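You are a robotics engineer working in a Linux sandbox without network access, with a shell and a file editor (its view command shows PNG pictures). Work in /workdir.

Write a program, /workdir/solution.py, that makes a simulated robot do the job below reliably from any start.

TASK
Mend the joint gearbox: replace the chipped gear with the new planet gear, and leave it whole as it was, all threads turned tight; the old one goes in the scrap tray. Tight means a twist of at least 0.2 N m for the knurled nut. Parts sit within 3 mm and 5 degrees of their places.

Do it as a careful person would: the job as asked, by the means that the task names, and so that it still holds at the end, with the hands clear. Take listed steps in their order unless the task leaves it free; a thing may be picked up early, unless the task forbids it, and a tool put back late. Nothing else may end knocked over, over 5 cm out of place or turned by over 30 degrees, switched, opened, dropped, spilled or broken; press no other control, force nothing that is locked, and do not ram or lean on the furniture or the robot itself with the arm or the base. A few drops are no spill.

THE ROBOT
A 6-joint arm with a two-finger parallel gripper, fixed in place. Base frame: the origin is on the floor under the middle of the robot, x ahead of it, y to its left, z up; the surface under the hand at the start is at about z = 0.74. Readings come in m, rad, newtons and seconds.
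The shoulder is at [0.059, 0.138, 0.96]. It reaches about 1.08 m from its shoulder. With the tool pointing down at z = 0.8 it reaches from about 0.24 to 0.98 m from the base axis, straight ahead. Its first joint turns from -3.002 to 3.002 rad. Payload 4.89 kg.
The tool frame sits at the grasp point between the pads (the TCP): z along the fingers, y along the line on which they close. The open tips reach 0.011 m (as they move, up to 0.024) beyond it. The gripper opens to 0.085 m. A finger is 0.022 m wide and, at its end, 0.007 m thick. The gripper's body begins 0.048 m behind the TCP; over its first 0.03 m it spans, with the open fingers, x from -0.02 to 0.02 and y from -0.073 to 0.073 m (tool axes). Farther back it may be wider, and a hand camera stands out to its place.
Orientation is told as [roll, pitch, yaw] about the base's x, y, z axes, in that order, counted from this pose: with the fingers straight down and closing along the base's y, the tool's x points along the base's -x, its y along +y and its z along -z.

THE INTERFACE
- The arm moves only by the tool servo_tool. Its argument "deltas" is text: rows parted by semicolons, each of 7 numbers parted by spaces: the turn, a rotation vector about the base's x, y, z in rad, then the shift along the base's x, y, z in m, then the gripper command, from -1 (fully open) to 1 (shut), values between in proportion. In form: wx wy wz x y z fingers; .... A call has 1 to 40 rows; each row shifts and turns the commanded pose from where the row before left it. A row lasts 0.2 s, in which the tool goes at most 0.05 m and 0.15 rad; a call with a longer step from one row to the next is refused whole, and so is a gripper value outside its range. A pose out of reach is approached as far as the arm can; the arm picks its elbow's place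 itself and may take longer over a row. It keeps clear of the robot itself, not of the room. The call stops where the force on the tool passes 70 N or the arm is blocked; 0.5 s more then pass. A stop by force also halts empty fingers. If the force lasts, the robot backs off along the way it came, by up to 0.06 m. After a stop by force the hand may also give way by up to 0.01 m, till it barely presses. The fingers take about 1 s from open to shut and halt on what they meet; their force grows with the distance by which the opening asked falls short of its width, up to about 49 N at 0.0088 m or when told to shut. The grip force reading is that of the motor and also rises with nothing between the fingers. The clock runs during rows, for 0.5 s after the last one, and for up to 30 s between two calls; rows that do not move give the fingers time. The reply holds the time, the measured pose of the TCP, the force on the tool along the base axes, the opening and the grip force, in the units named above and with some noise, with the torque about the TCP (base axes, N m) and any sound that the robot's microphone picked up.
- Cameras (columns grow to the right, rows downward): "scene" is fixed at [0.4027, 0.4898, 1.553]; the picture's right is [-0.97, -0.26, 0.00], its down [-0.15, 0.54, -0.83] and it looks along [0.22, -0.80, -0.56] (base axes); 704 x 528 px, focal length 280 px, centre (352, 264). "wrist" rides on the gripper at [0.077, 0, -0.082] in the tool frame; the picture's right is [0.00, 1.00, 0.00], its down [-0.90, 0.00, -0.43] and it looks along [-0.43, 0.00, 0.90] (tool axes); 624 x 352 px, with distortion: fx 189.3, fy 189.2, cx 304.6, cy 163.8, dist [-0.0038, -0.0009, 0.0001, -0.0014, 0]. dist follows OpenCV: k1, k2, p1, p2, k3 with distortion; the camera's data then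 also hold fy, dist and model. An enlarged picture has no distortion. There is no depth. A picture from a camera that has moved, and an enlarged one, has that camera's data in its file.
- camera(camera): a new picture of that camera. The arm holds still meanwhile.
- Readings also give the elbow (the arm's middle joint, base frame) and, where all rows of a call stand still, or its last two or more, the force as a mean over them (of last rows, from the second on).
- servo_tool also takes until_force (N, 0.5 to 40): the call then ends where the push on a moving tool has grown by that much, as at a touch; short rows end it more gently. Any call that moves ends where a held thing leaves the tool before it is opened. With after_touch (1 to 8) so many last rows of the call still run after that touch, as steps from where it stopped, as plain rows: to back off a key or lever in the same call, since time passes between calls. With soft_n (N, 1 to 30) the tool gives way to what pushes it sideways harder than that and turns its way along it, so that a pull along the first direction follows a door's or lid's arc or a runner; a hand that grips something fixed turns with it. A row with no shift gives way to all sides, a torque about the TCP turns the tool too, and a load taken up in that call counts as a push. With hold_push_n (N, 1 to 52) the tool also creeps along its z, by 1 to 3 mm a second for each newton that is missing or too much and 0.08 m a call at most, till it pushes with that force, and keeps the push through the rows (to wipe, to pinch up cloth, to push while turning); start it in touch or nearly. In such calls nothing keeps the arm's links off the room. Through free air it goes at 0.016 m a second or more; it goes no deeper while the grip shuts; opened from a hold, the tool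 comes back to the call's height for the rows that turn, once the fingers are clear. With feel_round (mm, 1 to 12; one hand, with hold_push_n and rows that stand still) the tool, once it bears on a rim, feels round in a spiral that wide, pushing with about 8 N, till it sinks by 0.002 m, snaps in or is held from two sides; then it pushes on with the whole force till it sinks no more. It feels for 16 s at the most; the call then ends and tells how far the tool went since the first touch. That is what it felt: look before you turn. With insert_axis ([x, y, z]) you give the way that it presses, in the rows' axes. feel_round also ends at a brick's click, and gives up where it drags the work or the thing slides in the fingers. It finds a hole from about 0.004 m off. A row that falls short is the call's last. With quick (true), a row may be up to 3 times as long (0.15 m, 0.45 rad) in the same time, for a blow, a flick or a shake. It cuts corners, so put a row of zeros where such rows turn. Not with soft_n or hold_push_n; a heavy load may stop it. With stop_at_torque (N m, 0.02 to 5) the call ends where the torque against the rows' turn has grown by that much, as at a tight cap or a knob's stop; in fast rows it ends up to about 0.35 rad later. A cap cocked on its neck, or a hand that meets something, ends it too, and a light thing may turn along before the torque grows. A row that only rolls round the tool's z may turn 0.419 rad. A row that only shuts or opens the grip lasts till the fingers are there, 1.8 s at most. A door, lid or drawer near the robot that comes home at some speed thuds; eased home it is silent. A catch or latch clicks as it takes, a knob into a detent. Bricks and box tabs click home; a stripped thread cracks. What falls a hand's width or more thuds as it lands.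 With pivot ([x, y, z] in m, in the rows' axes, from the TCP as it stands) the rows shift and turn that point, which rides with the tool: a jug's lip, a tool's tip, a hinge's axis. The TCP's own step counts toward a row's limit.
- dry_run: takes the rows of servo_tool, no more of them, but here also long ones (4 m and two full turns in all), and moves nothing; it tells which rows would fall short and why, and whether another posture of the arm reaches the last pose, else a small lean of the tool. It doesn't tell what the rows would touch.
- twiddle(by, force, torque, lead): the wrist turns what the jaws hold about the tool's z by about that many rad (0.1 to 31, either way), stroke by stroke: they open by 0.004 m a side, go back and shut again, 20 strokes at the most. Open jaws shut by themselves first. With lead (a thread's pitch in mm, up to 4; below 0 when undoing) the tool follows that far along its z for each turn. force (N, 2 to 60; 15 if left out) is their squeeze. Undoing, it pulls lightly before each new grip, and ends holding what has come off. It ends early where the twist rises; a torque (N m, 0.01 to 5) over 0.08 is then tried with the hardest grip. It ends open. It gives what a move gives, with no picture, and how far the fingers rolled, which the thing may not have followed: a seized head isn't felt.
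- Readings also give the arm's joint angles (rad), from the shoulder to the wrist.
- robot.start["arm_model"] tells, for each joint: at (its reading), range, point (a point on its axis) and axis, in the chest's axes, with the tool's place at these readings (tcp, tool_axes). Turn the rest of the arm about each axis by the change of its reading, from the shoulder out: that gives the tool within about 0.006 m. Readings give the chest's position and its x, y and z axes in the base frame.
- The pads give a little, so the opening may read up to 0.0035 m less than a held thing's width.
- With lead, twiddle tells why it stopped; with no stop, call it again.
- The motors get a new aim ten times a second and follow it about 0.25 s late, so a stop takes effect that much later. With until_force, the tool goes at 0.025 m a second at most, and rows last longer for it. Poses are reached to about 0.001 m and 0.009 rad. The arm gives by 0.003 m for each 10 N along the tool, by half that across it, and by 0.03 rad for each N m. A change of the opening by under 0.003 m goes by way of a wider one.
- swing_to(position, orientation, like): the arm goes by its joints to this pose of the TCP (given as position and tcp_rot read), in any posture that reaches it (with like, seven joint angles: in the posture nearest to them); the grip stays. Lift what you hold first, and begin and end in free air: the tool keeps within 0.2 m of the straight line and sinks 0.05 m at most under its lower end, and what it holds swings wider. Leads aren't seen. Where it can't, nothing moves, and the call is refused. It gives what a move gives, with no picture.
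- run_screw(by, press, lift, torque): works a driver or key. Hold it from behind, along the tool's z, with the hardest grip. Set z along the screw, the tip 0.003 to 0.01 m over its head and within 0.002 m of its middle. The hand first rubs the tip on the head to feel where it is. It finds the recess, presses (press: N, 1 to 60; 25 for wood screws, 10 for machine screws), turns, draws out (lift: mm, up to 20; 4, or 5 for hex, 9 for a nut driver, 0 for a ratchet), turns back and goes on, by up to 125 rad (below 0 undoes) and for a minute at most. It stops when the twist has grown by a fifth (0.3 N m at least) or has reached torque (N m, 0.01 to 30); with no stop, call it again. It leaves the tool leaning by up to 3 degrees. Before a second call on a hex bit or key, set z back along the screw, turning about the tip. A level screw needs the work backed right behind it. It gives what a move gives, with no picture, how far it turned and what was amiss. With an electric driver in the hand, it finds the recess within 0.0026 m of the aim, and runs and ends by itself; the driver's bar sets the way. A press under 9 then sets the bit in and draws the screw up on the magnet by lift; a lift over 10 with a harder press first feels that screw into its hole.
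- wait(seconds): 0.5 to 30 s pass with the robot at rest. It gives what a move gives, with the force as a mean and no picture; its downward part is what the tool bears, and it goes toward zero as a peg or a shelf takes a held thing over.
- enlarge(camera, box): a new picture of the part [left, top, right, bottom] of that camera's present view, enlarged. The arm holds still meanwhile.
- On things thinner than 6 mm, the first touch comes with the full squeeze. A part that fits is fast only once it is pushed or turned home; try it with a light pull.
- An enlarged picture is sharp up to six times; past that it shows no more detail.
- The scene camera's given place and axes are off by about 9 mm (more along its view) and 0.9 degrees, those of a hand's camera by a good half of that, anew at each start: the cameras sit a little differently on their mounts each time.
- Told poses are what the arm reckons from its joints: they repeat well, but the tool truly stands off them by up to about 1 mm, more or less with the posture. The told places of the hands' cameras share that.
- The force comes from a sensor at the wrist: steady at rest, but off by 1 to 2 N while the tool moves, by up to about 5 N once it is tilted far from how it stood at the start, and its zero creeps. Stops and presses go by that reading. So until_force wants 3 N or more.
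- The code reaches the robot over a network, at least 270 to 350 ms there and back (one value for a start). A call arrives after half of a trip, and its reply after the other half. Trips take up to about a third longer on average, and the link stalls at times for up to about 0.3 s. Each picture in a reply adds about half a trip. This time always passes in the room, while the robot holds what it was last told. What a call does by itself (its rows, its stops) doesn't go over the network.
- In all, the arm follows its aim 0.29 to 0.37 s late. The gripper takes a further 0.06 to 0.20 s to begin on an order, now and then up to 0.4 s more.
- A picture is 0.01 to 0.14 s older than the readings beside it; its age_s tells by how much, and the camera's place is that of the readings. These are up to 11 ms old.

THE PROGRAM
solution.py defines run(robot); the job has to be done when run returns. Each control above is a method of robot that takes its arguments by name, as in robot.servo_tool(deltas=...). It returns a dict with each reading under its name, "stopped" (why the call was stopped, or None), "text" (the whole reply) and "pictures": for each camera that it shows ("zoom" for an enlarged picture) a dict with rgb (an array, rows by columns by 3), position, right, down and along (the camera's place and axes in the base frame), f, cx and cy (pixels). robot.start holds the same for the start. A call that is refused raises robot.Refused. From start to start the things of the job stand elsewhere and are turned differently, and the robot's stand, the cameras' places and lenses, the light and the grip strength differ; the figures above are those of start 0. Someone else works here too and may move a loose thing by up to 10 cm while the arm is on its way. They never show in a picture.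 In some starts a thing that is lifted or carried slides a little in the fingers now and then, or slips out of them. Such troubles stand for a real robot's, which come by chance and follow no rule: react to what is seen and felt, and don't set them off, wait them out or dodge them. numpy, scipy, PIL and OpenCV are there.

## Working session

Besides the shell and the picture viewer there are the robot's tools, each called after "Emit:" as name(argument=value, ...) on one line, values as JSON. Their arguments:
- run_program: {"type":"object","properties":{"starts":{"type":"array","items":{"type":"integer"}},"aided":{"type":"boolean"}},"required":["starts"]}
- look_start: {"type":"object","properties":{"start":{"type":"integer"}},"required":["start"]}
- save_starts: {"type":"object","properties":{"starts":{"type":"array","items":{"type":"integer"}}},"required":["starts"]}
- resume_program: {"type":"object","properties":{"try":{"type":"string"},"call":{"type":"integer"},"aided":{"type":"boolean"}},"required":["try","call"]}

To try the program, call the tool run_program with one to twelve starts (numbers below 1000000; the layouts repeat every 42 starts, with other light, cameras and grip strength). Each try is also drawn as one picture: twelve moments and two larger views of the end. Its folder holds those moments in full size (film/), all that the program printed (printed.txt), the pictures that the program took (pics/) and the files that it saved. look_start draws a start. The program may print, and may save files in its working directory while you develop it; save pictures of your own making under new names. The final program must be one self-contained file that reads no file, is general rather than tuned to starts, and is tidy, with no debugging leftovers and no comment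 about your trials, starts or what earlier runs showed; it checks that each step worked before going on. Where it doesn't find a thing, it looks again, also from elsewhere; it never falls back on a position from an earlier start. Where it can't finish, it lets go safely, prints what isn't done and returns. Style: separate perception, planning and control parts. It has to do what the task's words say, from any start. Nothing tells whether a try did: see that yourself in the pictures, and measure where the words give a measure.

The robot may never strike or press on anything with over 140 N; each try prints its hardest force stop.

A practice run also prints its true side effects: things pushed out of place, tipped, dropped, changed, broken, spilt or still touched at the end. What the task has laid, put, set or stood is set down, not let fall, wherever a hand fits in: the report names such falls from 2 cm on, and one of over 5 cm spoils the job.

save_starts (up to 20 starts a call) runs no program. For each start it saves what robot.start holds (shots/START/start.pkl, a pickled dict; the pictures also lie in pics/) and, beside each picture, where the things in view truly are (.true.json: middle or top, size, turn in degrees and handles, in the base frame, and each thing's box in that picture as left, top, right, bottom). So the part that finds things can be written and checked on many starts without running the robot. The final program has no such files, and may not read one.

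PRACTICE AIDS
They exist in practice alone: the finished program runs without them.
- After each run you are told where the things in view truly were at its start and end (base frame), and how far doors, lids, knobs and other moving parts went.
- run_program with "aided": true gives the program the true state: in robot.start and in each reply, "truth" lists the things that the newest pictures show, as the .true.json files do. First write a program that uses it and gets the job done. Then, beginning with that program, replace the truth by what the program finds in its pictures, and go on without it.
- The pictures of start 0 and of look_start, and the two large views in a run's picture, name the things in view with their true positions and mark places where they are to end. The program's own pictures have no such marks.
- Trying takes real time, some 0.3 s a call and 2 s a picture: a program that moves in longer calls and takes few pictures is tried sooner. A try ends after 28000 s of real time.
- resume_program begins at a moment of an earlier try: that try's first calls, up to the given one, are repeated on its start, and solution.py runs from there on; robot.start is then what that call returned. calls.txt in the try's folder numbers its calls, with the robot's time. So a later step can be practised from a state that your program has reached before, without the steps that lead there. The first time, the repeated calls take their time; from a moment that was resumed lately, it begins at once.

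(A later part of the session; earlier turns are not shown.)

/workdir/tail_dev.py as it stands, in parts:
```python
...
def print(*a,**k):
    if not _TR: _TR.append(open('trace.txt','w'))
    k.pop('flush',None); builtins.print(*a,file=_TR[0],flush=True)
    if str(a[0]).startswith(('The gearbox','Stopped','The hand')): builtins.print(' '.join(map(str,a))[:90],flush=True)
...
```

```bash
cd /workdir && cat src/e_ctrl.py
```

```text
# ======================================================================================
# Control: the arm, the gripper and the hand's camera
# ======================================================================================

class Failure(Exception):
    """Something that ends the job."""


class Mishap(Failure):
    """Something after which a step can be tried again."""


class Arm:
    """Keeps track of the commanded pose, from which the robot's rows count."""
    WRIST_END = 2.85
    ROLL_STEP = 0.41

    def __init__(self, robot):
        self.robot, self.reading = robot, robot.start
        self.aim = self.tool
        self.asked_opening = WIDE_OPEN
        self.held_width = None

    @property
    def tool(self):
        axes = Rotation.from_euler('xyz', self.reading['tcp_rot']).as_matrix() @ TOOL_DOWN
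        return Pose(np.array(self.reading['position']), axes)

    @property
    def opening(self):
        return self.reading['opening']

    @property
    def wrist(self):
        return self.reading['joint angles'][-1]

    def row(self, spin=(0, 0, 0), shift=(0, 0, 0)):
        return np.array([*spin, *shift, np.clip(1 - 2 * self.asked_opening / WIDE_OPEN, -1, 1)])

    def jaw_row(self, opening):
        self.asked_opening = opening
        return self.row()

    def roll_rows(self, angle, step=ROLL_STEP):
        count = int(abs(angle) / step) + 1
        return [self.row(UP * angle / count)] * count

    def call(self, rows, **options):
        deltas = '; '.join(' '.join(f'{value:.6f}' for value in row) for row in rows)
        self.reading = self.robot.servo_tool(deltas=deltas, **options)
        return self.reading['stopped'] or ''

    def send(self, rows, **options):
        """Runs rows, and tells whether they were stopped."""
        for first in range(0, len(rows), 40):
            batch = np.array(rows[first:first + 40])
            stopped = self.call(batch, **options)
            for row in batch:
                self.aim = Pose(self.aim.p + row[3:6], turn(row[:3]) @ self.aim.R)
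            if 'left the tool' in stopped or (self.held_width and self.opening < self.held_width - 0.005):
                self.call([self.row(shift=UP * 0.0003)] * 4)    # the fingers close up, and the robot notes the loss
                self.aim, self.held_width = self.tool, None
                raise Mishap('it slipped out of the fingers')
            if 'hold_push_n' in options or (stopped and not options):
                self.aim = self.tool
            elif stopped:
                spin = wrap(self.tool.tool_yaw - self.aim.tool_yaw) if batch[:, 2].any() else 0
                way = unit(batch[-1, 3:6]) if batch[-1, 3:6].any() else UP
                self.aim = Pose(self.aim.p + way * (way @ (self.tool.p - self.aim.p)), turn(UP * spin) @ self.aim.R)
            if stopped:
                return True
        return False

    def rows_through(self, goals, step):
        yaw = self.aim.tool_yaw
        yaw += 2 * np.pi * round((self.reading['joint angles'][0] - self.wrist - yaw) / (2 * np.pi))
        way = [self.aim]
        for goal in goals:
            spin, yaw = goal.tool_yaw - yaw, goal.tool_yaw
            lean = np.linalg.norm(turn_between(turn(UP * spin) @ way[-1].R, goal.R))
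            count = 1 + int(max(np.linalg.norm(goal.p - way[-1].p) / step, (abs(spin) + lean) / 0.14))
            way += poses_between(way[-1], goal, spin, count)
        return [self.row(turn_between(a.R, b.R), b.p - a.p) for a, b in zip(way, way[1:])]

    def move(self, *goals, step=0.04):
        """Goes through free air. The aim is drawn towards where the tool settles, which evens out its bias."""
        if self.send(self.rows_through(goals, step)):
            raise Mishap(f"the arm was held up ({self.reading['stopped']})")
        aim, tool = self.aim, self.tool
        if np.linalg.norm(tool.p - goals[-1].p) > 0.004:
            self.aim = tool
            self.feel(-0.04 * heading(bearing(tool.p)), 6)     # back from the end of its reach
            raise Mishap('the arm did not get there')
        self.aim = Pose(aim.p + 0.3 * (tool.p - aim.p), turn(0.3 * turn_between(aim.R, tool.R)) @ aim.R)

    def rise(self, height, step=0.04):
        self.move(self.aim.shifted(UP * height), step=step)

    def feel(self, shift, force):
        """Goes slowly along a line, and tells whether a force stopped it before the end."""
        count = 1 + int(np.linalg.norm(shift) / 0.003)
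        return self.send([self.row(shift=shift / count)] * count, until_force=force)

    def open_to(self, opening):
        self.held_width = None
        if abs(opening - self.asked_opening) > 0.003:
            self.send([self.jaw_row(opening)])

    def take_hold(self, width):
        """Shuts the fingers on something of a given width, or with None of any width."""
        self.send([self.jaw_row(0.0)])
        if self.opening < 0.006 or abs(self.opening - (width or self.opening)) > 0.0035:
            raise Mishap('the fingers did not close on it')
        self.held_width = self.opening

    def release(self, floor):
        """Lets go of whatever the fingers are shut on, but first lowers it until it bears."""
        if self.opening > self.asked_opening + 0.002:
            self.held_width = None
            self.feel(UP * (floor - self.aim.p[2]), 6)
            self.open_to(min(self.opening + JAW_ROOM, WIDE_OPEN))

    def feel_for_hole(self):
        self.send([self.row()] * 10, hold_push_n=10, feel_round=3)

    def waggle(self, angle):
        """Pushes lightly while turning to and fro, so that teeth or studs find their gaps."""
        rows = [row for swing in (1, -2, 1) for row in self.roll_rows(swing * angle, angle / 4)]
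        self.send(rows, hold_push_n=6)

    def wind_back(self, way, opening, z):
        """Lets go and turns the wrist to the start of a stroke; way is 1 for undoing and -1 for doing up."""
        self.held_width = None
        rows = [self.jaw_row(opening), *self.roll_rows(self.wrist - way * self.WRIST_END)]
        if self.send(rows + [self.row(shift=UP * (z - self.aim.p[2]))]):
            raise Mishap('the hand cannot turn round the nut')

    def stroke(self, angle, opening, torque, step=ROLL_STEP):
        """Grips and turns; tells how far it turned and whether the torque stopped it."""
        before = self.wrist
        stopped = self.send([self.jaw_row(opening), *self.roll_rows(angle, step)], stop_at_torque=torque)
        return before - self.wrist, stopped

    def tighten(self, opening, torque):
        """Turns on in small steps with the hardest grip; tells whether the twist has stood at `torque` again and again.

        The pads ride over a knurl's ribs, so that one high reading would prove little.
        """
        self.send([self.jaw_row(opening), *self.roll_rows(self.wrist - self.reading['joint angles'][0] + 1.2)])
        zero, twists = self.reading['torque'][2], []
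        self.send([self.jaw_row(0.0)])
        for _ in range(36):
            self.send(self.roll_rows(-0.09, 0.031), stop_at_torque=0.7)
            twists.append(self.reading['torque'][2] - zero)
            if twists[-1] > 2.5 * torque or sum(twist > torque for twist in twists) == 7:
                return True
        return False


class Eyes:
    """The hand's camera."""

    def __init__(self, robot, arm):
        self.robot, self.arm = robot, arm
        self.mount_error = np.zeros(6)
        self.start_view = View(robot.start['pictures']['wrist'], tool=arm.tool, opening=arm.opening)
        self.mount = arm.tool.inverse() @ self.start_view.camera

    def look(self, points=None, margin=0.0):
        """A picture of some points, as large as they fit in with a margin; without points, of all in view."""
        whole = self.start_view
        middle, half = whole.size / 2, whole.size / 2
        if points is not None:
            camera = self.arm.tool @ self.mount @ Pose(self.mount_error[:3], turn(self.mount_error[3:]))
            pixels = whole.project(points, camera)
            low, high = pixels.min(0), pixels.max(0)
            border = margin * whole.f / np.linalg.norm(points.mean(0) - camera.p)
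            half = half * np.clip(np.max(((high - low) / 2 + border) / half), 1 / 6, 1)
            middle = np.clip((low + high) / 2, half, whole.size - half)
        box = [int(round(value)) for value in (*(middle - half), *(middle + half))]
        picture = self.robot.enlarge(camera='wrist', box=box)['pictures']['zoom']
        return View(picture, self.mount_error, self.arm.tool, self.arm.opening)

    def look_at(self, shape, pose, margin=0.01):
        return self.look(pose.apply(np.vstack(shape.bulk)), margin)
```

```bash
cd /workdir && cat src/f_job.py
```

```text
# ======================================================================================
# The job
# ======================================================================================

ATTEMPTS = 10
GOOD_FIT = 0.5
HOVER = 0.035           # over its grasp, the hand's camera has a part in full view
TOUCH = 8.0             # N
RUN_DOWN_TORQUE = 0.15  # N m
TIGHT_TORQUE = 0.28     # N m


class Job:
    def __init__(self, robot):
        self.robot = robot
        self.arm = Arm(robot)
        self.eyes = Eyes(robot, self.arm)
        self.bench = self.cover = self.ring = self.old_gear = self.new_gear = self.tray = None
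        self.nuts = []
        self.load = self.grip = None    # the part in the hand, and its pose in the tool's frame
        self.ring_phase = 0.0           # how the planets stood when the ring came off

    def steps(self):
        yield 'find the gearbox, the new gear and the scrap tray', self.take_stock
        for k in range(3):
            yield f'take off nut {k + 1}', lambda k=k: self.take_off(self.nuts[k])
        yield 'take off the bearing cover', lambda: self.take_off(self.cover)
        yield 'take off the ring gear', lambda: self.take_off(self.ring)
        yield 'put the chipped gear in the scrap tray', self.scrap_old_gear
        yield 'put in the new planet gear', self.fit_new_gear
        yield 'put back the ring gear', self.fit_ring
        yield 'put back the bearing cover', lambda: self.persist(self.cover, self.install)
        for k in range(3):
            yield (f'put back nut {k + 1} and turn it tight',
                   lambda k=k: self.persist(self.nuts[k], self.install, self.screw_down))

    def persist(self, part, *actions):
        """Does things with a part, starting over when something goes wrong on the way."""
        for attempt in range(ATTEMPTS):
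            try:
                if attempt:
                    self.free_hand()
                for action in actions:
                    action(part)
                return
            except Mishap as mishap:
                print(f'The {part.shape.name}: {mishap}.')
        raise Failure(f'too much went wrong with the {part.shape.name}')

    # ---- getting about

    def travel(self, goal):
        """Goes to a pose over all that is known to be in the way; ends higher if the pose is not clear."""
        arm = self.arm
        cloud = hand_cloud(arm.opening)
        if self.load:
            cloud = np.vstack([cloud, self.grip.apply(self.load.shape.cloud)])
        first, *way, last = plan_way(self.bench, arm.aim, goal, cloud, self.load)
        if first.p[2] > arm.aim.p[2] + 0.002:
            arm.move(first)
        arm.move(*way)
        if last.p[2] < way[-1].p[2] - 0.005:
            arm.move(last)

    def overviews(self):
        """Pictures of the table from one stance after another; notes the bare places that they show."""
        bench = self.bench
        for stance in OVERVIEWS:
            if not self.load:
                self.arm.open_to(WIDE_OPEN)
            self.travel(Pose.tool(bench.gearbox.p + stance))
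            view = self.eyes.look()
            bench.points, room = bare_table(view, bench.gearbox.p, bench.solids(without=self.load))
            bench.room = np.maximum(bench.room, room)
            yield view

    # ---- finding things

    def take_stock(self):
        hub = self.calibrate_on(self.find_gearbox())
        guess = hub.shifted(UP * (COVER_LEVEL - PLATE_LEVEL))
        cover = fit_standing(self.eyes.look_at(COVER, guess), COVER, guess, 0.003, np.pi)
        if cover.support < 0.35:
            raise Failure('the bearing cover is not on the gearbox')
        gearbox = Pose.upright(hub.p - UP * PLATE_LEVEL, cover.pose.yaw)
        self.bench = Bench(gearbox)
        self.ring = self.bench.add(RING, gearbox.shifted(UP * PLATE_LEVEL))
        self.cover = self.bench.add(COVER, gearbox.shifted(UP * COVER_LEVEL))
        self.nuts = [self.bench.add(NUT, gearbox @ Pose.upright(stud)) for stud in STUDS]
        self.new_gear, self.tray = (self.bench.add(shape, gearbox, adrift=True) for shape in (NEW_GEAR, TRAY))
        for view in self.overviews():
            for part in (self.new_gear, self.tray):
                self.keep_track(part, view)
            if not (self.new_gear.adrift or self.tray.adrift):
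                return
        raise Failure('the new gear or the scrap tray is nowhere to be seen')

    def find_gearbox(self):
        """The rough pose of the ring gear in the closed gearbox."""
        start = self.arm.aim
        for yaw in (None, 0.6, -0.6, 0.0):
            if yaw is None:
                views = [self.eyes.start_view, View(self.robot.start['pictures']['scene'])]
            else:
                self.arm.move(Pose.tool(start.p, yaw))
                views = [self.eyes.look()]
            for spot in (gearbox_spot(view, TABLE_LEVEL) for view in views):
                if spot is None:
                    continue
                self.arm.move(Pose.tool(spot + [-0.04, 0, 0.31]))
                spot = gearbox_spot(self.eyes.look(), TABLE_LEVEL)
                if spot is None:
                    continue
                guess = Pose.upright(spot + UP * PLATE_LEVEL)
                ring = fit_standing(self.eyes.look_at(RING, guess, 0.05), RING, guess, 0.035, 0, play=0.004)
                if ring.support > 0.3:
                    return Pose.upright(at_height(ring.pose.p, guess.p[2]))
        raise Failure('the gearbox is nowhere to be seen')

    def calibrate_on(self, hub):
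        """Finds how the camera sits on its mount, and with that the exact pose of the ring's hub."""
        for _ in range(3):
            views = []
            for pose in calibration_poses(hub.p + UP * RING.height):
                self.arm.move(pose)
                views.append(self.eyes.look_at(RING_HUB, hub, 0.02))
            calibration = calibrate_mount(views, hub)
            if calibration:
                self.eyes.mount_error, hub = calibration
                return hub
        raise Failure("the hand's camera could not be calibrated")

    def keep_track(self, part, view):
        """Notes where an overview shows a part standing on the table."""
        for place in places_on_table(self.bench, part, view)[:4]:
            if not part.adrift and flat_distance(place, part.pose.p) < 0.012:
                return
            guess = Pose.upright(place, part.pose.yaw)
            fit = fit_standing(self.eyes.look_at(part.shape, guess, 0.03), part.shape, guess, 0.015, np.pi,
                               hidden_by=self.bench.housing)
            if fit.support > GOOD_FIT:
                part.pose, part.adrift = fit.pose, False
                return

    def examine(self, part, play=0.001):
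        """Looks closely where a part is thought to stand, and tells whether it does."""
        shape = part.shape
        self.arm.open_to(shape.grip_width + JAW_ROOM)
        grasp = plan_grasp(self.bench, part)
        square = grasp and grasp.square
        self.travel(grasp.pose.shifted(UP * HOVER) if square else inspection_poses(self.bench, shape, part.pose.p)[0])
        fit = fit_standing(self.eyes.look_at(shape, part.pose, 0.012), shape, part.pose, 0.01, np.pi, play)
        if fit.support > GOOD_FIT:
            part.pose = fit.pose
        return fit.support > GOOD_FIT

    def inspect(self, part, place):
        """Looks at a place from two sides, and tells whether the part lies there in any way."""
        bench, shape = self.bench, part.shape
        levels = PERCHES if bench.distance_out(place) < PLATE_RADIUS else [0.0]
        places = [at_height(place, bench.level + level) for level in levels]
        views = []
        for pose in inspection_poses(bench, shape, places[-1]):
            try:
                self.travel(pose)
            except Mishap:
                return False
            views.append(self.eyes.look(np.vstack([places, places[-1] + UP * shape.height]), shape.radius + 0.025))
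        fit = fit_fallen(views, shape, places, part.pose.yaw, 0.018)
        if fit.support < shape.sure_fit:
            return False
        part.pose, part.adrift = fit.pose, False
        if fit.pose.tilt < 0.06:
            part.pose = Pose.upright(fit.pose.p, fit.pose.yaw)
            self.examine(part)
        return True

    def likely_places(self, part, thorough):
        """Where a lost part may lie: under the hand that lost it, on the table, or elsewhere on the gearbox."""
        bench = self.bench
        if bench.distance_out(part.pose.p) < PLATE_RADIUS:
            yield part.pose.p
        if thorough and not part.shape.waist:
            yield from places_on_way(bench, part)
        for view in self.overviews():
            yield from places_on_table(bench, part, view, ignored=[bench.gearbox.p + LEAFLET_SIDE])[:3]
            if thorough:
                yield from places_on_gearbox(bench, part, view)[:3]

    def locate(self, part):
        """Finds a part, also if it has fallen or someone has moved it; looks twice, as it may move meanwhile."""
        if not part.adrift and self.examine(part):
            return
        part.adrift = True
        self.arm.open_to(WIDE_OPEN)
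        for thorough in (False, True):
            tried = []
            for place in self.likely_places(part, thorough):
                if all(flat_distance(place, other) > 0.008 for other in tried) and self.inspect(part, place):
                    return
                tried.append(place)
        raise Failure(f'the {part.shape.name} is nowhere to be seen')

    def read_planets(self):
        """Looks into the open gearbox: for each pin, how well a whole and a chipped gear fit what is on it."""
        self.arm.open_to(WIDE_OPEN)
        gearbox = self.bench.gearbox
        self.travel(Pose.tool(gearbox.p + [0.03, 0, 0.16]))
        view = self.eyes.look(gearbox.apply(PINS), 0.028)
        return [[fit_standing(view, shape, gearbox @ Pose.upright(pin), 0.003, np.pi) for shape in (NEW_GEAR, OLD_GEAR)]
                for pin in PINS]

    def planet_phase(self, fits):
        """How the whole planets are turned; they all stand alike, as they mesh with one sun."""
        yaws = [whole.pose.yaw for whole, _ in fits if whole.support > GOOD_FIT]
        if len(yaws) < 2:
            raise Failure('the planet gears are not on their pins')
        teeth = 2 * np.pi / NEW_GEAR.period
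        return np.angle(np.mean(np.exp(1j * teeth * np.array(yaws)))) / teeth

    def find_tray(self):
        """Leaves the hand over the tray."""
        tray, overviews = self.tray, self.overviews()
        while True:
            self.travel(Pose.tool(tray.pose.p + [0.02, 0, 0.09]))
            fit = fit_standing(self.eyes.look_at(TRAY, tray.pose, 0.03), TRAY, tray.pose, 0.025, np.pi)
            if fit.support > GOOD_FIT:
                tray.pose = fit.pose
                return
            view = next(overviews, None)
            if view is None:
                raise Failure('the scrap tray is nowhere to be seen')
            self.keep_track(tray, view)

    def tray_holds(self, part):
        self.arm.open_to(WIDE_OPEN)
        self.find_tray()
        places = spots(self.eyes.look(), part.shape, self.bench.level + TRAY_FLOOR)
        return any(np.all(np.abs(self.tray.pose.inverse().apply(place)[:2]) < TRAY_INSIDE) for place in places)

    # ---- taking things up and putting them down

    def reach_round(self, part):
        """Brings the open fingers round a part that has just been located."""
        arm = self.arm
        grasp = plan_grasp(self.bench, part)
        if grasp is None:
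            raise Failure(f'there is no room to grip the {part.shape.name}')
        if part.seat is None:
            part.seat, part.seat_yaw = part.pose.shifted(UP * part.shape.thread), grasp.pose.tool_yaw
        arm.open_to(grasp.width + JAW_ROOM)
        self.travel(grasp.pose @ Pose.upright(-UP * 0.025))
        if arm.feel(grasp.pose.p - arm.aim.p, TOUCH) and np.linalg.norm(arm.tool.p - grasp.pose.p) > 0.0025:
            part.missed.append(grasp.pose)
            raise Mishap('the fingers met something on the way down')
        return grasp

    def take_hold(self, part, width):
        self.arm.take_hold(width)
        self.load, self.grip = part, self.arm.tool.inverse() @ part.pose
        self.grip.p[1] = 0
        part.missed.clear()

    def let_go(self):
        part, pose = self.load, self.arm.tool @ self.grip
        part.pose, part.adrift = Pose.upright(pose.p, pose.yaw), pose.tilt > 0.2
        self.load = None
        self.arm.open_to(self.arm.opening + JAW_ROOM)

    def check_grip(self):
        """Measures how the part sits in the fingers now."""
        guess = self.arm.tool @ self.grip
        fit = fit_held(self.eyes.look_at(self.load.shape, guess, 0.008), self.load.shape, guess)
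        if fit.support < GOOD_FIT:
            raise Mishap('it sits badly in the fingers')
        self.grip = self.arm.tool.inverse() @ fit.pose

    def pick_up(self, part):
        """Takes up a located part, and tells whether the hand holds it squarely."""
        grasp = self.reach_round(part)
        if part.shape.thread and part.seated:
            self.unscrew(part)
        else:
            self.take_hold(part, grasp.width if grasp.square else None)
            self.arm.move(plan_lift(self.bench, part, self.arm.aim, grasp.square), step=0.004)
        return grasp.square

    def pick_up_squarely(self, part):
        """A part that has toppled or lies awkwardly is first stood on a bare place."""
        for _ in range(6):
            if self.pick_up(part):
                return
            self.park(part)
            self.locate(part)
        raise Failure(f'the {part.shape.name} cannot be stood up')

    def set_down(self, goal):
        """Lowers the held part, and lets go if it bears at about that pose of the hand; tells whether it did."""
        arm = self.arm
        self.travel(goal.shifted(UP * 0.015))
        if not arm.feel(UP * (goal.p[2] - 0.01 - arm.aim.p[2]), TOUCH) or arm.tool.p[2] > goal.p[2] + 0.011:
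            return False
        self.let_go()
        return True

    def park(self, part):
        """Stands the held part on a bare place of the table."""
        bench, overviews = self.bench, self.overviews()
        for _ in range(ATTEMPTS):
            goal = plan_set_down(bench, part, self.grip, self.arm.opening, self.arm.aim.tool_yaw)
            if goal is None:
                next(overviews, None)
            elif self.set_down(goal):
                part.pose.p[2] = bench.level
                return
            else:
                bench.rule_out(goal.p, part.shape.radius)
        raise Failure(f'there is no room on the table for the {part.shape.name}')

    def free_hand(self):
        """After a mishap: stands what is still held on the table, notes what is lost, and draws the hand back."""
        if self.load and self.arm.held_width:
            self.park(self.load)
        elif self.load:
            self.load.pose, self.load.adrift = self.arm.tool @ self.grip, True
            self.load = None
        self.arm.release(self.bench.level)
        self.arm.rise(0.03)

    def install(self, part):
        """Puts a part in its seat, unless it is there."""
        self.locate(part)
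        if part.seated:
            return
        self.pick_up_squarely(part)
        self.put_in_seat(part)
        if not self.examine(part, play=0.003) or not part.seated:
            raise Mishap('it does not sit in its place')

    def put_in_seat(self, part):
        arm = self.arm
        self.travel(plan_seating(part, self.grip))
        height = arm.aim.p[2]
        for _ in range(3):
            self.check_grip()
            goal = plan_seating(part, self.grip)
            arm.move(Pose(at_height(goal.p, height), goal.R))
            if self.press_home(part):
                self.let_go()
                part.pose = part.seat
                return
            arm.rise(height - arm.aim.p[2], 0.005)
        raise Mishap('it does not go into its seat')

    def press_home(self, part):
        """Lowers the held part into its seat, feeling for the way where it catches; tells whether it is home."""
        arm, shape = self.arm, part.shape

        def way_left():
            return (arm.tool @ self.grip).p[2] - part.seat.p[2]

        for attempt in range(4):
            if attempt and way_left() < shape.mesh_depth:
                arm.waggle(0.002 / shape.radius)
            elif attempt:
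                arm.feel_for_hole()
            arm.feel(-UP * (way_left() + 0.004), 10)
            if way_left() > 0.002:
                self.check_grip()
            if way_left() < 0.002:
                return True
        return False

    # ---- the steps

    def take_off(self, part):
        self.bench.room = 0.0
        for view in self.overviews():
            for loose in (self.new_gear, self.tray):
                self.keep_track(loose, view)
            if len(plan_parking(self.bench, part)):
                break
        self.persist(part, self.locate, self.pick_up, self.park)

    def unscrew(self, nut):
        """Undoes a nut stroke by stroke, until a light pull lifts it."""
        arm, full = self.arm, 2 * self.arm.WRIST_END
        grip_level = arm.aim.p[2] - nut.pose.p[2]
        for count in range(14):
            if nut.pose.p[2] > nut.seat.p[2] - 0.0001:
                self.take_hold(nut, NUT.grip_width)
                if not arm.feel(UP * 0.008, 5):
                    arm.rise(0.012, 0.004)
                    arm.send(arm.roll_rows(arm.wrist - arm.reading['joint angles'][0]))
                    return
                self.load = None
            arm.wind_back(1, NUT.grip_width + 0.009, nut.pose.p[2] + grip_level)
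            if count in (0, 9):
                turned = arm.stroke(0.4, 0.0, 1.5, step=0.05)[0] + arm.stroke(full - 0.4, 0.0, 1.5)[0]
            else:
                turned = arm.stroke(full, NUT.grip_width - 0.004, 1.5)[0]
            nut.pose = nut.pose.shifted(UP * min(turned / (2 * np.pi) * THREAD_PITCH, nut.seat.p[2] - nut.pose.p[2]))
        raise Failure('a nut does not come off')

    def screw_down(self, nut):
        """Runs a nut down with a light grip, which cannot overtighten it, and tightens it with a firm one."""
        self.reach_round(nut)
        arm, full = self.arm, 2 * self.arm.WRIST_END
        grip_level = arm.aim.p[2] - nut.pose.p[2]
        home = nut.seat.shifted(-UP * NUT.thread)
        for count in range(14):
            arm.wind_back(-1, NUT.grip_width + 0.009, nut.pose.p[2] + grip_level)
            if count == 0:
                arm.send([arm.jaw_row(NUT.grip_width - 0.004), arm.row(shift=-UP * 0.001)])
            turned, stopped = arm.stroke(-full, NUT.grip_width - 0.004, RUN_DOWN_TORQUE)
            nut.pose = nut.pose.shifted(UP * max(turned / (2 * np.pi) * THREAD_PITCH, home.p[2] - nut.pose.p[2]))
            if (stopped or count >= 8) and arm.tighten(NUT.grip_width + 0.009, TIGHT_TORQUE):
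                break
        else:
            raise Failure('a nut does not come tight')
        nut.pose = home
        if not self.examine(nut, play=0.003) or abs(nut.pose.p[2] - home.p[2]) > 0.002:
            raise Failure('a nut is tight before it is down')

    def scrap_old_gear(self):
        fits = self.read_planets()
        self.ring_phase = self.planet_phase(fits)
        index = int(np.argmax([chipped.support - whole.support for whole, chipped in fits]))
        if fits[index][1].support < 0.35:
            raise Failure('no gear looks chipped')
        for whole, _ in fits[:index] + fits[index + 1:]:
            self.bench.add(NEW_GEAR, whole.pose)
        self.old_gear = self.bench.add(OLD_GEAR, fits[index][1].pose)
        self.old_gear.seat_yaw = wrap(bearing(self.bench.gearbox.p - self.old_gear.pose.p))
        self.persist(self.old_gear, self.put_in_tray)

    def put_in_tray(self, part):
        if part.adrift and self.tray_holds(part):
            return
        self.locate(part)
        self.pick_up(part)
        self.find_tray()
        floor = self.tray.pose.p + UP * TRAY_FLOOR
        if not self.set_down(touch_down(part, self.grip, self.arm.opening, TOOL_DOWN, floor)):
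            raise Mishap("it does not come to rest on the tray's floor")
        if not self.tray_holds(part):
            part.adrift = True
            raise Mishap('it is not in the tray')

    def fit_new_gear(self):
        gear = self.new_gear
        gear.seat = Pose.upright(self.old_gear.seat.p, self.planet_phase(self.read_planets()))
        gear.seat_yaw = self.old_gear.seat_yaw
        self.persist(gear, self.install)

    def fit_ring(self):
        """The ring has three times a planet's teeth, so it follows a third of what the planets have turned."""
        turned = wrap(self.planet_phase(self.read_planets()) - self.ring_phase, NEW_GEAR.period)
        self.ring.seat = self.ring.seat @ Pose.upright(np.zeros(3), np.clip(turned / 3, -0.04, 0.04))
        self.persist(self.ring, self.install)

    def withdraw(self):
        """Lets go of what is still held, and takes the hand clear."""
        if self.bench is None:
            return
        try:
            self.free_hand()
        except Failure:
            self.load = None
            self.arm.release(self.bench.level)
        self.travel(Pose.tool(self.bench.gearbox.p + OVERVIEWS[0]))


def run(robot):
    job = Job(robot)
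    steps = list(job.steps())
    try:
        while steps:
            steps[0][1]()
            steps.pop(0)
        print('The gearbox is mended.')
    except (Failure, robot.Refused) as failure:
        print(f'Stopped: {failure}. Not done: ' + '; '.join(name for name, _ in steps) + '.')
    try:
        job.withdraw()
    except (Failure, robot.Refused) as failure:
        print(f'The hand could not be taken clear: {failure}.')
```

```bash
cd /workdir && ls runs/020_start28/ && sed -n 26,62p runs/020_start28/calls.txt | cut -c1-200; ls runs/020_start28/pics | head -40; grep -n "LEAFLET" src/*.py
```

```text
calls.txt
film
film.png
log001.pkl
log002.pkl
log003.pkl
log004.pkl
log005.pkl
log006.pkl
log007.pkl
log008.pkl
log009.pkl
log010.pkl
log011.pkl
log012.pkl
log013.pkl
log014.pkl
log015.pkl
log016.pkl
log017.pkl
log018.pkl
log019.pkl
log020.pkl
log021.pkl
log022.pkl
log023.pkl
log024.pkl
log025.pkl
log026.pkl
log027.pkl
log028.pkl
log029.pkl
log030.pkl
log031.pkl
log032.pkl
log033.pkl
log034.pkl
log035.pkl
log036.pkl
log037.pkl
log038.pkl
log039.pkl
log040.pkl
log041.pkl
log042.pkl
log043.pkl
log044.pkl
log045.pkl
log046.pkl
log047.pkl
log048.pkl
log049.pkl
log050.pkl
log051.pkl
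log052.pkl
log053.pkl
pics
printed.txt
solution.py
trace.txt
26 36.3 s enlarge
27 38.5 s servo_tool
28 40.9 s servo_tool
29 41.2 s enlarge
30 42.7 s servo_tool
31 45.5 s servo_tool
32 48.3 s servo_tool
33 51.9 s servo_tool
34 55.8 s servo_tool
35 60.4 s servo_tool
36 64.9 s servo_tool
37 69.5 s servo_tool
38 73.9 s servo_tool
39 78.5 s servo_tool
40 83.0 s servo_tool
41 87.4 s servo_tool
42 91.8 s servo_tool
43 96.2 s servo_tool
44 100.7 s servo_tool
45 105.1 s servo_tool
46 109.5 s servo_tool
47 110.7 s servo_tool
48 112.3 s servo_tool
49 114.1 s servo_tool
50 116.7 s servo_tool
51 120.5 s servo_tool
52 121.8 s servo_tool
53 124.3 s servo_tool
54 125.7 s servo_tool
55 127.7 s servo_tool
56 129.3 s servo_tool
57 132.5 s servo_tool
58 132.8 s enlarge
59 134.8 s servo_tool
60 137.1 s servo_tool
61 137.4 s enlarge
62 138.9 s servo_tool
000_scene.json
000_scene.png
000_wrist.json
000_wrist.png
002_zoom.json
002_zoom.png
003_zoom.json
003_zoom.png
005_zoom.json
005_zoom.png
008_zoom.json
008_zoom.png
010_zoom.json
010_zoom.png
013_zoom.json
013_zoom.png
015_zoom.json
015_zoom.png
018_zoom.json
018_zoom.png
020_zoom.json
020_zoom.png
023_zoom.json
023_zoom.png
024_zoom.json
024_zoom.png
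026_zoom.json
026_zoom.png
027_zoom.json
027_zoom.png
028_zoom.json
028_zoom.png
031_zoom.json
031_zoom.png
035_zoom.json
035_zoom.png
075_zoom.json
075_zoom.png
078_zoom.json
078_zoom.png
src/a_geom.py:249:LEAFLET_SIDE = slab([(145, 200), (900, 200)], 0, 1)     # behind it stands the leaflet, whose pictures look like parts
src/f_job.py:188:            yield from places_on_table(bench, part, view, ignored=[bench.gearbox.p + LEAFLET_SIDE])[:3]
```

Emit:
look_start(start=28)

```text
time: 0.0
position: [0.5508, 0.3176, 1.053]
tcp_rot: [0.0, -0.002, 0.002]
contact_force: [0.0, 0.0, 0.0]
torque: [0.0, 0.0, 0.0]
opening: 0.0852
grasp_force: 0.1
joint angles: [0.344, 0.202, 0.0, 1.578, 1.782, 1.573, 0.342]
elbow: [0.138, 0.0352, 1.3759]
chest position: [0.0, 0.0, 0.9599]
chest axes: [[1.0, 0.0, 0.0], [0.0, 1.0, 0.0], [0.0, 0.0, 1.0]]
pictures: runs/021_start28/pics/000_scene.png, runs/021_start28/pics/000_wrist.png
```

```bash
cd /workdir && cat src/d_plan.py
```

```text
# ======================================================================================
# Planning: what lies where, how to grip it, where to park it, and which way to carry it
# ======================================================================================

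JAW_ROOM = 0.012        # by how much the jaws open wider than a part
MAX_YAW = 2.1
STEEPEST = 1.2          # the slope of a way, beyond which the arm would cut its corners
PITCH_RANGE = (-0.45, 0.95)     # near the table; a pitch below 0 lowers the hand's camera
OVERVIEWS = [(-0.11, 0, 0.35), (0.03, 0, 0.31), (-0.04, -0.17, 0.33), (-0.04, 0.17, 0.33)]


@dataclass(eq=False)
class Part:
    shape: Shape
    pose: Pose              # where it was last seen or put
    seat: Pose = None       # where it belongs in the gearbox
    seat_yaw: float = 0.0   # how the hand stands to put it there
    adrift: bool = False    # it has fallen or toppled since
    missed: list = field(default_factory=list)  # the hand's poses that have failed to get hold of it where it lies

    @property
    def solids(self):
        return [self.pose.apply(solid) for solid in self.shape.bulk]

    @property
    def seated(self):
        """Whether it is in its seat; a nut may be anywhere on its thread."""
        rise = self.pose.p[2] - self.seat.p[2]
        return (flat_distance(self.pose.p, self.seat.p) < 0.002 and self.pose.tilt < 0.06
                and -self.shape.thread - 0.003 < rise < 0.0025)


@dataclass
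class Bench:
    gearbox: Pose
    parts: list = field(default_factory=list)
    points: np.ndarray = None   # places on the table,
    room: np.ndarray = 0.0      # and how much bare table was seen round each

    @property
    def level(self):
        return self.gearbox.p[2]

    @property
    def housing(self):
        return [self.gearbox.apply(solid) for solid in HOUSING]

    def add(self, shape, pose, adrift=False):
        self.parts.append(Part(shape, pose, adrift=adrift))
        return self.parts[-1]

    def others(self, part):
        return [other for other in self.parts if other is not part and not other.adrift]

    def solids(self, without=None):
        return self.housing + [solid for part in self.others(without) for solid in part.solids]

    def distance_out(self, point):
        return flat_distance(point, self.gearbox.p)

    def rule_out(self, spot, radius):
        self.room = np.minimum(self.room, np.linalg.norm((self.points - spot)[:, :2], axis=1) - radius)


def places_on_table(bench, part, view, ignored=()):
    """Where a picture shows something like a part that is not accounted for; nearest to its last place first."""
    places = [place for place in spots(view, part.shape, bench.level, [*bench.solids(without=part), *ignored])
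              if PLATE_RADIUS < bench.distance_out(place) < 0.5 and np.hypot(*place[:2]) < REACH]
    return sorted(places, key=lambda place: flat_distance(place, part.pose.p))


def places_on_gearbox(bench, part, view):
    alike = [solid for other in bench.others(part) if other.shape is part.shape for solid in other.solids]
    places = [place for place in spots(view, part.shape, bench.level + PERCHES[1], alike)
              if bench.distance_out(place) < PLATE_RADIUS]
    return sorted(places, key=lambda place: flat_distance(place, part.pose.p))


def places_on_way(bench, part):
    """Where a large part crossed the gearbox on its way to or from its last place."""
    outwards = heading(bearing(part.pose.p - bench.gearbox.p))
    return [bench.gearbox.p + radius * outwards for radius in (0.06, 0.035, 0.085)]


class Relief:
    """The heights of the known things as seen from above, each grown sideways by a margin."""
    CELL = 0.002
    SIZE = 700

    def __init__(self, bench, margin, without=None):
        self.corner = bench.gearbox.p[:2] - self.CELL * self.SIZE / 2
        heights = np.full((self.SIZE, self.SIZE), bench.level, np.float32)
        for solid in sorted(bench.solids(without), key=lambda solid: solid[:, 2].max()):
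            cv2.fillConvexPoly(heights, cv2.convexHull(self.cells(solid)), float(solid[:, 2].max()))
        width = 2 * round(margin / self.CELL) + 1
        self.heights = cv2.dilate(heights, cv2.getStructuringElement(cv2.MORPH_ELLIPSE, (width, width)))

    def cells(self, points):
        return np.clip(np.round((points[:, :2] - self.corner) / self.CELL), 0, self.SIZE - 1).astype(np.int32)

    def headroom(self, points):
        columns, rows = self.cells(points).T
        return np.min(points[:, 2] - self.heights[rows, columns])

    def clearing_height(self, start, goal, cloud):
        """The least height of the TCP at which the cloud that it carries gets from one pose to another."""
        spin = goal.tool_yaw - start.tool_yaw
        count = 1 + int(flat_distance(start.p, goal.p) / 0.008 + np.linalg.norm(turn_between(start.R, goal.R)) / 0.05)
        way = [start, *poses_between(start, goal, spin, count)]
        return max(pose.p[2] - self.headroom(pose.apply(cloud)) for pose in way)


@dataclass
class Grasp:
    pose: Pose
    width: float
    square: bool    # the hand stands along the part's axis, as it must to put it in

    @property
    def within_reach(self):
        wrist = self.pose.apply(-UP * 0.32)
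        return abs(self.pose.tool_yaw) <= MAX_YAW and np.linalg.norm(wrist - SHOULDER) < ARM_LENGTH

    def resembles(self, pose):
        return np.linalg.norm(self.pose.p - pose.p) < 0.004 and np.linalg.norm(turn_between(self.pose.R, pose.R)) < 0.45


def grasp_yaw(part):
    """The hand's yaw on a part with which it will stand best in the gearbox."""
    if part.seat is None or part.shape.period < THIRD:
        return part.seat_yaw
    return wrap(part.seat_yaw + part.pose.yaw - part.seat.yaw)


def hand_at(point, depth, yaw, pitch, width):
    """The hand's pose with its finger tips reaching `depth` past a point."""
    return Pose.tool(point, yaw, pitch) @ Pose.upright(UP * (depth - tip_reach(width)))


def standing_grasps(part, yaws):
    """Groups of grasps from above on a part that stands or leans."""
    shape, pose, width = part.shape, part.pose, part.shape.grip_width
    base = Pose(pose.p, turn(heading(bearing(pose.R[:, 2]) + np.pi / 2) * pose.tilt))
    for pitch in (0, 0.3, -0.3, 0.6):
        tips = UP * (shape.grip_height + 0.009 * abs(np.sin(pitch)))
        yield [Grasp(base @ hand_at(tips, 0, yaw, pitch, width), width, pitch == 0) for yaw in yaws]


def righting_grasps(part, yaws):
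    """Groups of grasps across a toppled part's axis, so that pitching the hand stands it up."""
    shape, pose = part.shape, part.pose
    waist, width = pose.apply(UP * shape.waist[0]), shape.waist[1]
    height = waist[2] - pose.apply(shape.cloud)[:, 2].min()
    for pitch, side in ((PITCH_RANGE[0], np.pi), (0, np.pi), (0, 0), (0.45, np.pi), (0.45, 0), (PITCH_RANGE[0], 0)):
        depth = min((height - 0.0025 - 0.008 * abs(np.sin(pitch))) / np.cos(pitch), 0.008)
        yield [Grasp(hand_at(waist, depth, yaw, pitch, width), width, False)
               for yaw in (yaws if pose.tilt > 2.95 else [bearing(pose.R[:, 2]) + side])]


def rough_grasps(part, yaws):
    """Groups of grasps on a small part from any side, which serve to get it out of a tight place."""
    cloud = part.pose.apply(part.shape.cloud)
    for pitch in (0, 0.3, -0.3, 0.6):
        group = []
        for yaw in yaws:
            axes = turn(UP * yaw)
            low, high = (cloud @ axes).min(0), (cloud @ axes).max(0)
            tips = at_height(axes @ (low + high) / 2, low[2] + 0.003 + 0.009 * abs(np.sin(pitch)))
            group.append(Grasp(hand_at(tips, 0, yaw, pitch, high[1] - low[1]), high[1] - low[1], False))
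        yield sorted(group, key=lambda grasp: round(grasp.width / 0.004))


def grasp_kinds(part):
    if not part.shape.waist:
        return [standing_grasps]
    if part.pose.tilt > 0.6:
        return [righting_grasps, rough_grasps]
    return [standing_grasps, rough_grasps] if part.pose.tilt < 0.15 else [rough_grasps, standing_grasps]


def plan_grasp(bench, part):
    """The best way to grip a part that the things round it allow, and that has not failed before."""
    best_yaw = grasp_yaw(part)
    yaws = sorted(wrap(best_yaw + np.arange(-15, 16) * 0.2), key=lambda yaw: abs(yaw - best_yaw))
    reliefs = [Relief(bench, margin, without=part) for margin in (0.008, 0.004, 0.0)]
    for group in (group for kind in grasp_kinds(part) for group in kind(part, yaws)):
        untried = [grasp for grasp in group if grasp.within_reach and not any(map(grasp.resembles, part.missed))]
        for relief, grasp in product(reliefs, untried):
            if relief.headroom(grasp.pose.apply(hand_cloud(grasp.width + JAW_ROOM))) > 0.0005:
                return grasp
    return None


def plan_lift(bench, part, hand, square):
    """Where the hand first takes a part: off its support, out from under the gearbox's plate, and level."""
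    middle = part.shape.middle(part.pose)
    if middle[2] > bench.level + PLATE_LEVEL:
        shift = UP * 0.03
    else:
        overhang = max(PLATE_RADIUS + part.shape.radius + 0.005 - bench.distance_out(middle), 0)
        shift = UP * 0.012 + overhang * heading(bearing(middle - bench.gearbox.p))
    if not square:
        return hand.shifted(shift)
    return Pose.tool(hand.p + shift + UP * part.shape.radius * np.sin(part.pose.tilt), hand.tool_yaw)


def way_round(bench, start, goal):
    """Poses on the way from one pose to another that go round the gearbox, where a small part would get lost."""
    centre = bench.gearbox.p
    first = bearing(start.p - centre)
    sweep = wrap(bearing(goal.p - centre) - first)
    count = 1 + int(abs(sweep) / 0.5)
    way = poses_between(start, goal, goal.tool_yaw - start.tool_yaw, count)
    for share, pose in zip(np.arange(1, count) / count, way):
        radius = np.clip(bench.distance_out(pose.p), PLATE_RADIUS + 0.03, None)
        pose.p = at_height(centre + radius * heading(first + share * sweep), pose.p[2])
    return way


def plan_way(bench, start, goal, cloud, load):
    """Poses from over the start to over the goal, on which the cloud that the hand carries clears all that is known.

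    An empty hand goes straight and keeps its height. A load keeps low, so that it has not far to fall.
    """
    way = [start]
    for corner in way_round(bench, start, goal) if load and load.shape.waist else [goal]:
        count = 1 + int(flat_distance(way[-1].p, corner.p) / 0.025) if load else 1
        way += poses_between(way[-1], corner, corner.tool_yaw - way[-1].tool_yaw, count)
    relief, legs = Relief(bench, 0.006, without=load), list(zip(way, way[1:]))
    needed = np.array([relief.clearing_height(a, b, cloud) + 0.012 for a, b in legs])
    if flat_distance(start.p, goal.p) > 0.04:
        needed = np.maximum(needed, bench.level + (0.03 if load else 0.072) - (cloud @ goal.R[2]).min())
    needed = np.maximum([needed[0], *needed], [*needed, needed[-1]])
    along = np.cumsum([0] + [flat_distance(a.p, b.p) for a, b in legs])
    heights = np.max(needed - STEEPEST * np.abs(along[:, None] - along), 1)
    heights[-1] = max(heights[-1], goal.p[2])
    end = max(relief.clearing_height(goal, goal, cloud) + 0.008, goal.p[2])
    return [Pose(at_height(pose.p, z), pose.R) for pose, z in zip([*way, goal], [*heights, end])]


def plan_seating(part, grip):
    """The hand's pose with a held part in its seat; a small part goes in whichever way looks the same."""
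    goal = part.seat @ grip.inverse()
    if part.shape.period < THIRD:
        spin = part.seat_yaw - goal.tool_yaw
        spin -= wrap(spin, part.shape.period) if part.shape.mesh_depth else 0
        goal = part.seat @ Pose.upright(np.zeros(3), spin) @ grip.inverse()
    return goal


def plan_parking(bench, part):
    """Bare places for a part, with room for the hand; first those that are near and on its side of the gearbox."""
    centre, radius, points, room = bench.gearbox.p, part.shape.radius, bench.points, bench.room
    for other in bench.others(part):
        room = np.minimum(room, np.linalg.norm((points - other.pose.p)[:, :2], axis=1) - other.shape.radius)
    spare = room - max(radius + 0.02, 0.045)
    beside_gearbox = np.linalg.norm(points - centre, axis=1) > max(radius + 0.13, 0.17)
    not_behind_it = (points - centre) @ heading(bearing(centre)) < 0.05
    in_easy_reach = np.abs(np.linalg.norm(points[:, :2], axis=1) - 0.6) < 0.24
    usable = (spare > 0) & beside_gearbox & not_behind_it & in_easy_reach
    points, origin = points[usable], at_height(part.pose.p, bench.level)
    ways = origin + np.linspace(0, 1, 30)[:, None, None] * (points - origin)
    share_over_gearbox = np.mean(np.linalg.norm(ways - centre, axis=-1) < 0.1, 0)
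    cost = np.linalg.norm(points - origin, axis=1) * (1 + 3 * share_over_gearbox) - 2 * np.minimum(spare[usable], 0.025)
    return points[np.argsort(cost)[::20]]


def touch_down(part, grip, width, axes, spot):
    """The hand's pose, turned in a given way, when a held part or the hand itself comes down on a spot."""
    cloud = np.vstack([grip.apply(part.shape.cloud), hand_cloud(width)])
    return Pose(at_height(spot - axes @ part.shape.middle(grip), spot[2] - (cloud @ axes[2]).min()), axes)


def plan_set_down(bench, part, grip, width, yaw):
    """The hand's pose with a held part on the best bare place, as upright as the hand can bring it.

    A hand that has to lean for that leans away from the back of the table.
    """
    axis = TOOL_DOWN @ grip.R[:, 2]
    pitch = np.clip(wrap(-np.arctan2(axis[0], axis[2]) - 0.55) + 0.55, *PITCH_RANGE)
    yaws = [yaw, 0.0] if pitch < 0.35 else sorted([MAX_YAW, -MAX_YAW, 1.6, -1.6], key=lambda other: -other * yaw)
    relief = Relief(bench, 0.015, without=part)
    for spot, other in product(plan_parking(bench, part), yaws):
        goal = touch_down(part, grip, width, Pose.tool(spot, other, pitch).R, spot)
        if relief.headroom(goal.apply(hand_cloud(width + JAW_ROOM))) > -0.001:
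            return goal
    return None


def calibration_poses(hub_top):
    """Poses from which the camera sees the ring's hub from near and far and from all sides."""
    stances = [((0, 0, 0.11), 0, 0), ((0.06, 0, 0.05), 0, 0), ((0.01, 0, 0.06), 1.4, 0.3),
               ((0, 0, 0.04), 2.0, 0), ((0.03, 0.06, 0.07), 0.5, 0), ((0, 0, 0.04), -2.0, 0),
               ((0.01, 0, 0.06), -1.4, 0.3), ((0, 0, 0.04), 0, 0)]
    return [Pose.tool(hub_top, yaw, pitch) @ Pose.upright(-np.array(offset)) for offset, yaw, pitch in stances]


def inspection_poses(bench, shape, place):
    """Two poses, well above whatever lies on a place, from which the gearbox does not hide it."""
    inwards = np.clip(bearing(bench.gearbox.p - place), -1.4, 1.4) if bench.distance_out(place) > 0.05 else 0.0
    return [Pose.tool(place + UP * (0.04 + 1.6 * shape.radius), inwards + side) for side in (-0.7, 0.7)]
```

View /workdir/runs/021_start28/pics/000_scene.png

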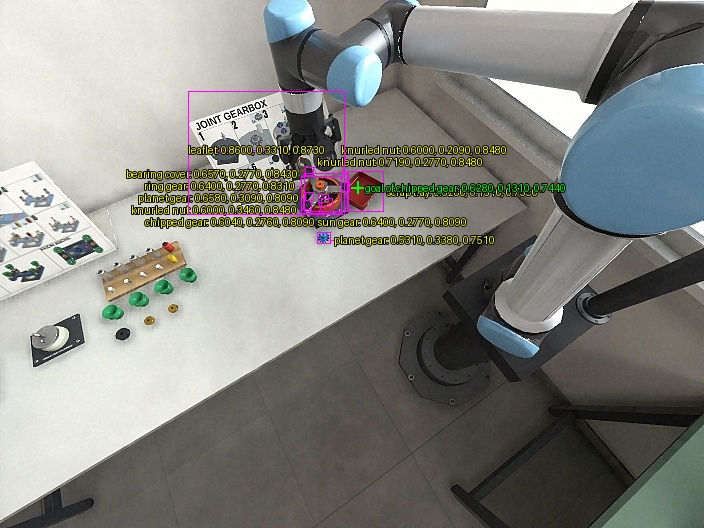

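View /workdir/runs/020_start28/film.png

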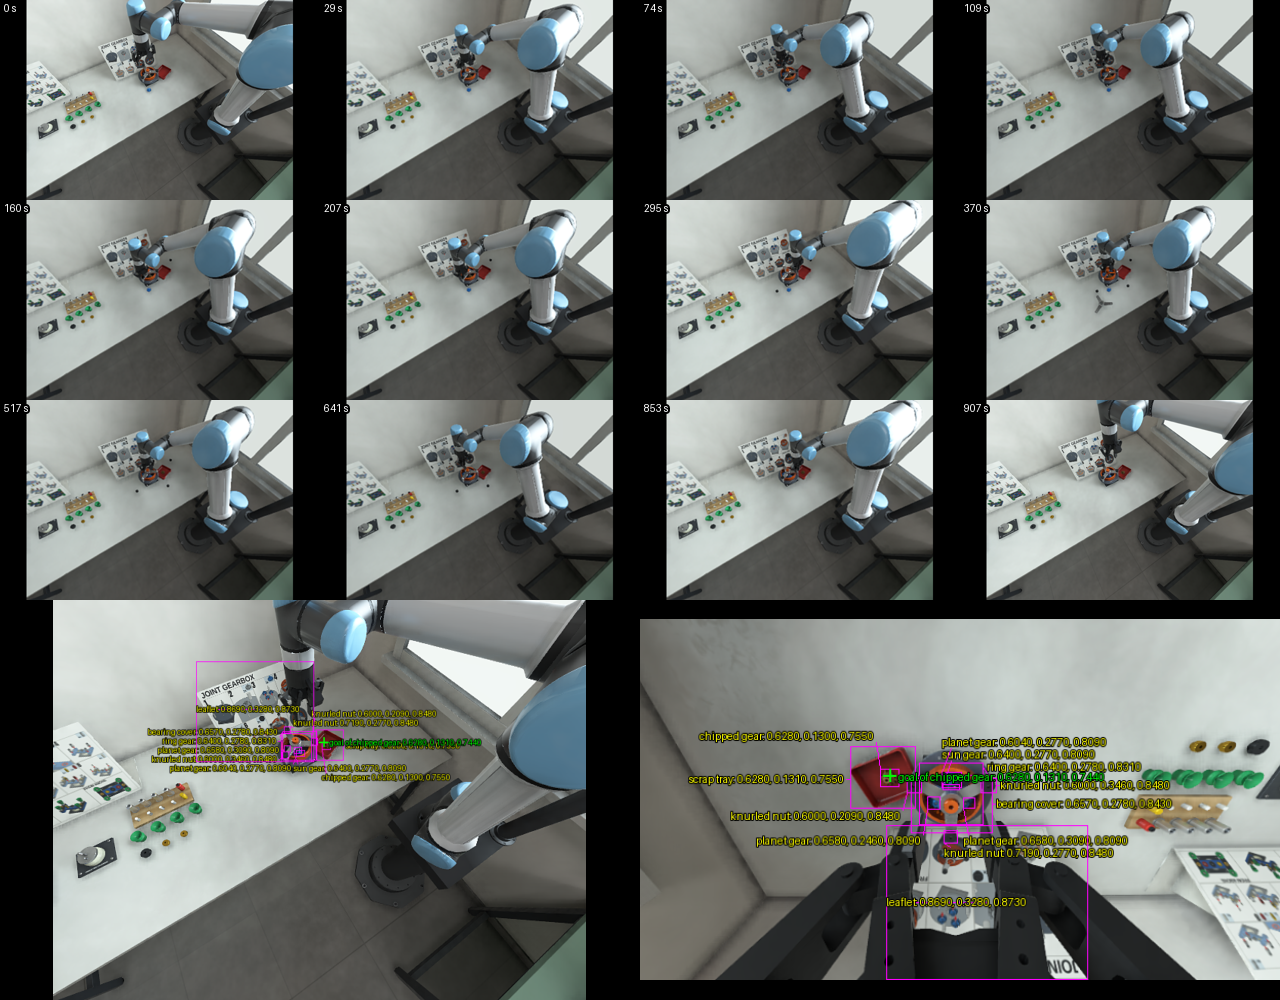

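```bash
cd /workdir && cat > solution.py <<'EOF'
def run(robot):
    r = robot.camera(camera='scene')
    print(r['position'], r['tcp_rot'])
    for t in r.get('truth', []):
        if 'leaflet' in str(t.get('name')):
            print(t)
EOF
grep -n "LEAFLET" tail_dev.py
```

```text
56:            if x['name']=='leaflet': print('   LEAFLET',x['centre'],x['yaw'],x.get('size'),x.get('tilt'))
```

Emit:
resume_program(try="020_start28", call=49, aided=true)

```text
start 28: the program crashed; ended at 115 s after 1 calls; force stops 0; side effects: gb nut0 is still touched; picture: runs/022_start28/film.png
truly, at the start (base frame, m): sun gear middle [0.64, 0.277, 0.809], turned -90.0 degrees; planet gear middle [0.531, 0.338, 0.751], turned 53.0 degrees; planet gear middle [0.658, 0.246, 0.809], turned -75.0 degrees; planet gear middle [0.658, 0.309, 0.809], turned -75.0 degrees; ring gear middle [0.64, 0.277, 0.831], turned -90.0 degrees; bearing cover middle [0.657, 0.277, 0.843], turned -90.0 degrees; knurled nut middle [0.719, 0.277, 0.848], turned -90.0 degrees; knurled nut middle [0.6, 0.346, 0.848], turned -90.0 degrees; knurled nut middle [0.6, 0.209, 0.848], turned -90.0 degrees; chipped gear middle [0.604, 0.276, 0.809], turned -75.0 degrees; scrap top [0.628, 0.131, 0.744], turned -68.0 degrees; scrap tray middle [0.628, 0.131, 0.755], turned -68.0 degrees; leaflet middle [0.86, 0.331, 0.873], turned -93.0 degrees
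truly, at the end (base frame, m): sun gear middle [0.64, 0.277, 0.809], turned -90.0 degrees; planet gear middle [0.531, 0.338, 0.751], turned 53.0 degrees; planet gear middle [0.658, 0.246, 0.809], turned -75.0 degrees; planet gear middle [0.658, 0.309, 0.809], turned -75.0 degrees; ring gear middle [0.64, 0.277, 0.831], turned -90.0 degrees; bearing cover middle [0.657, 0.277, 0.843], turned -90.0 degrees; knurled nut middle [0.719, 0.277, 0.873], turned 37.0 degrees; knurled nut middle [0.6, 0.346, 0.848], turned -90.0 degrees; knurled nut middle [0.6, 0.209, 0.848], turned -90.0 degrees; chipped gear middle [0.604, 0.276, 0.809], turned -75.0 degrees; scrap top [0.628, 0.131, 0.744], turned -68.0 degrees; leaflet middle [0.86, 0.331, 0.873], turned -93.0 degrees; scrap tray middle [0.628, 0.131, 0.755], turned -68.0 degrees
Traceback (most recent call last):
  File "solution.py", line 3, in run
    print(r['position'], r['tcp_rot'])
          ~^^^^^^^^^^^^
KeyError: 'position'
```

```bash
cd /workdir && cat > solution.py <<'EOF'
def run(robot):
    robot.wait(seconds=0.5)
EOF
```

```text
(no output)
```

Emit:
resume_program(try="020_start28", call=50, aided=true)

```text
start 28: the program ran to its end; ended at 118 s after 1 calls; force stops 0; side effects: gb nut0 is still touched; picture: runs/023_start28/film.png
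truly, at the start (base frame, m): sun gear middle [0.64, 0.277, 0.809], turned -90.0 degrees; planet gear middle [0.531, 0.338, 0.751], turned 53.0 degrees; planet gear middle [0.658, 0.246, 0.809], turned -75.0 degrees; planet gear middle [0.658, 0.309, 0.809], turned -75.0 degrees; ring gear middle [0.64, 0.277, 0.831], turned -90.0 degrees; bearing cover middle [0.657, 0.277, 0.843], turned -90.0 degrees; knurled nut middle [0.719, 0.277, 0.848], turned -90.0 degrees; knurled nut middle [0.6, 0.346, 0.848], turned -90.0 degrees; knurled nut middle [0.6, 0.209, 0.848], turned -90.0 degrees; chipped gear middle [0.604, 0.276, 0.809], turned -75.0 degrees; scrap top [0.628, 0.131, 0.744], turned -68.0 degrees; scrap tray middle [0.628, 0.131, 0.755], turned -68.0 degrees; leaflet middle [0.86, 0.331, 0.873], turned -93.0 degrees
truly, at the end (base frame, m): sun gear middle [0.64, 0.277, 0.809], turned -90.0 degrees; planet gear middle [0.531, 0.338, 0.751], turned 53.0 degrees; planet gear middle [0.658, 0.246, 0.809], turned -75.0 degrees; planet gear middle [0.658, 0.309, 0.809], turned -75.0 degrees; ring gear middle [0.64, 0.277, 0.831], turned -90.0 degrees; bearing cover middle [0.657, 0.277, 0.843], turned -90.0 degrees; knurled nut middle [0.719, 0.277, 0.873], turned -139.0 degrees; knurled nut middle [0.6, 0.346, 0.848], turned -90.0 degrees; knurled nut middle [0.6, 0.209, 0.848], turned -90.0 degrees; chipped gear middle [0.604, 0.276, 0.809], turned -75.0 degrees; scrap top [0.628, 0.131, 0.744], turned -68.0 degrees; leaflet middle [0.86, 0.331, 0.873], turned -93.0 degrees; scrap tray middle [0.628, 0.131, 0.755], turned -68.0 degrees
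```

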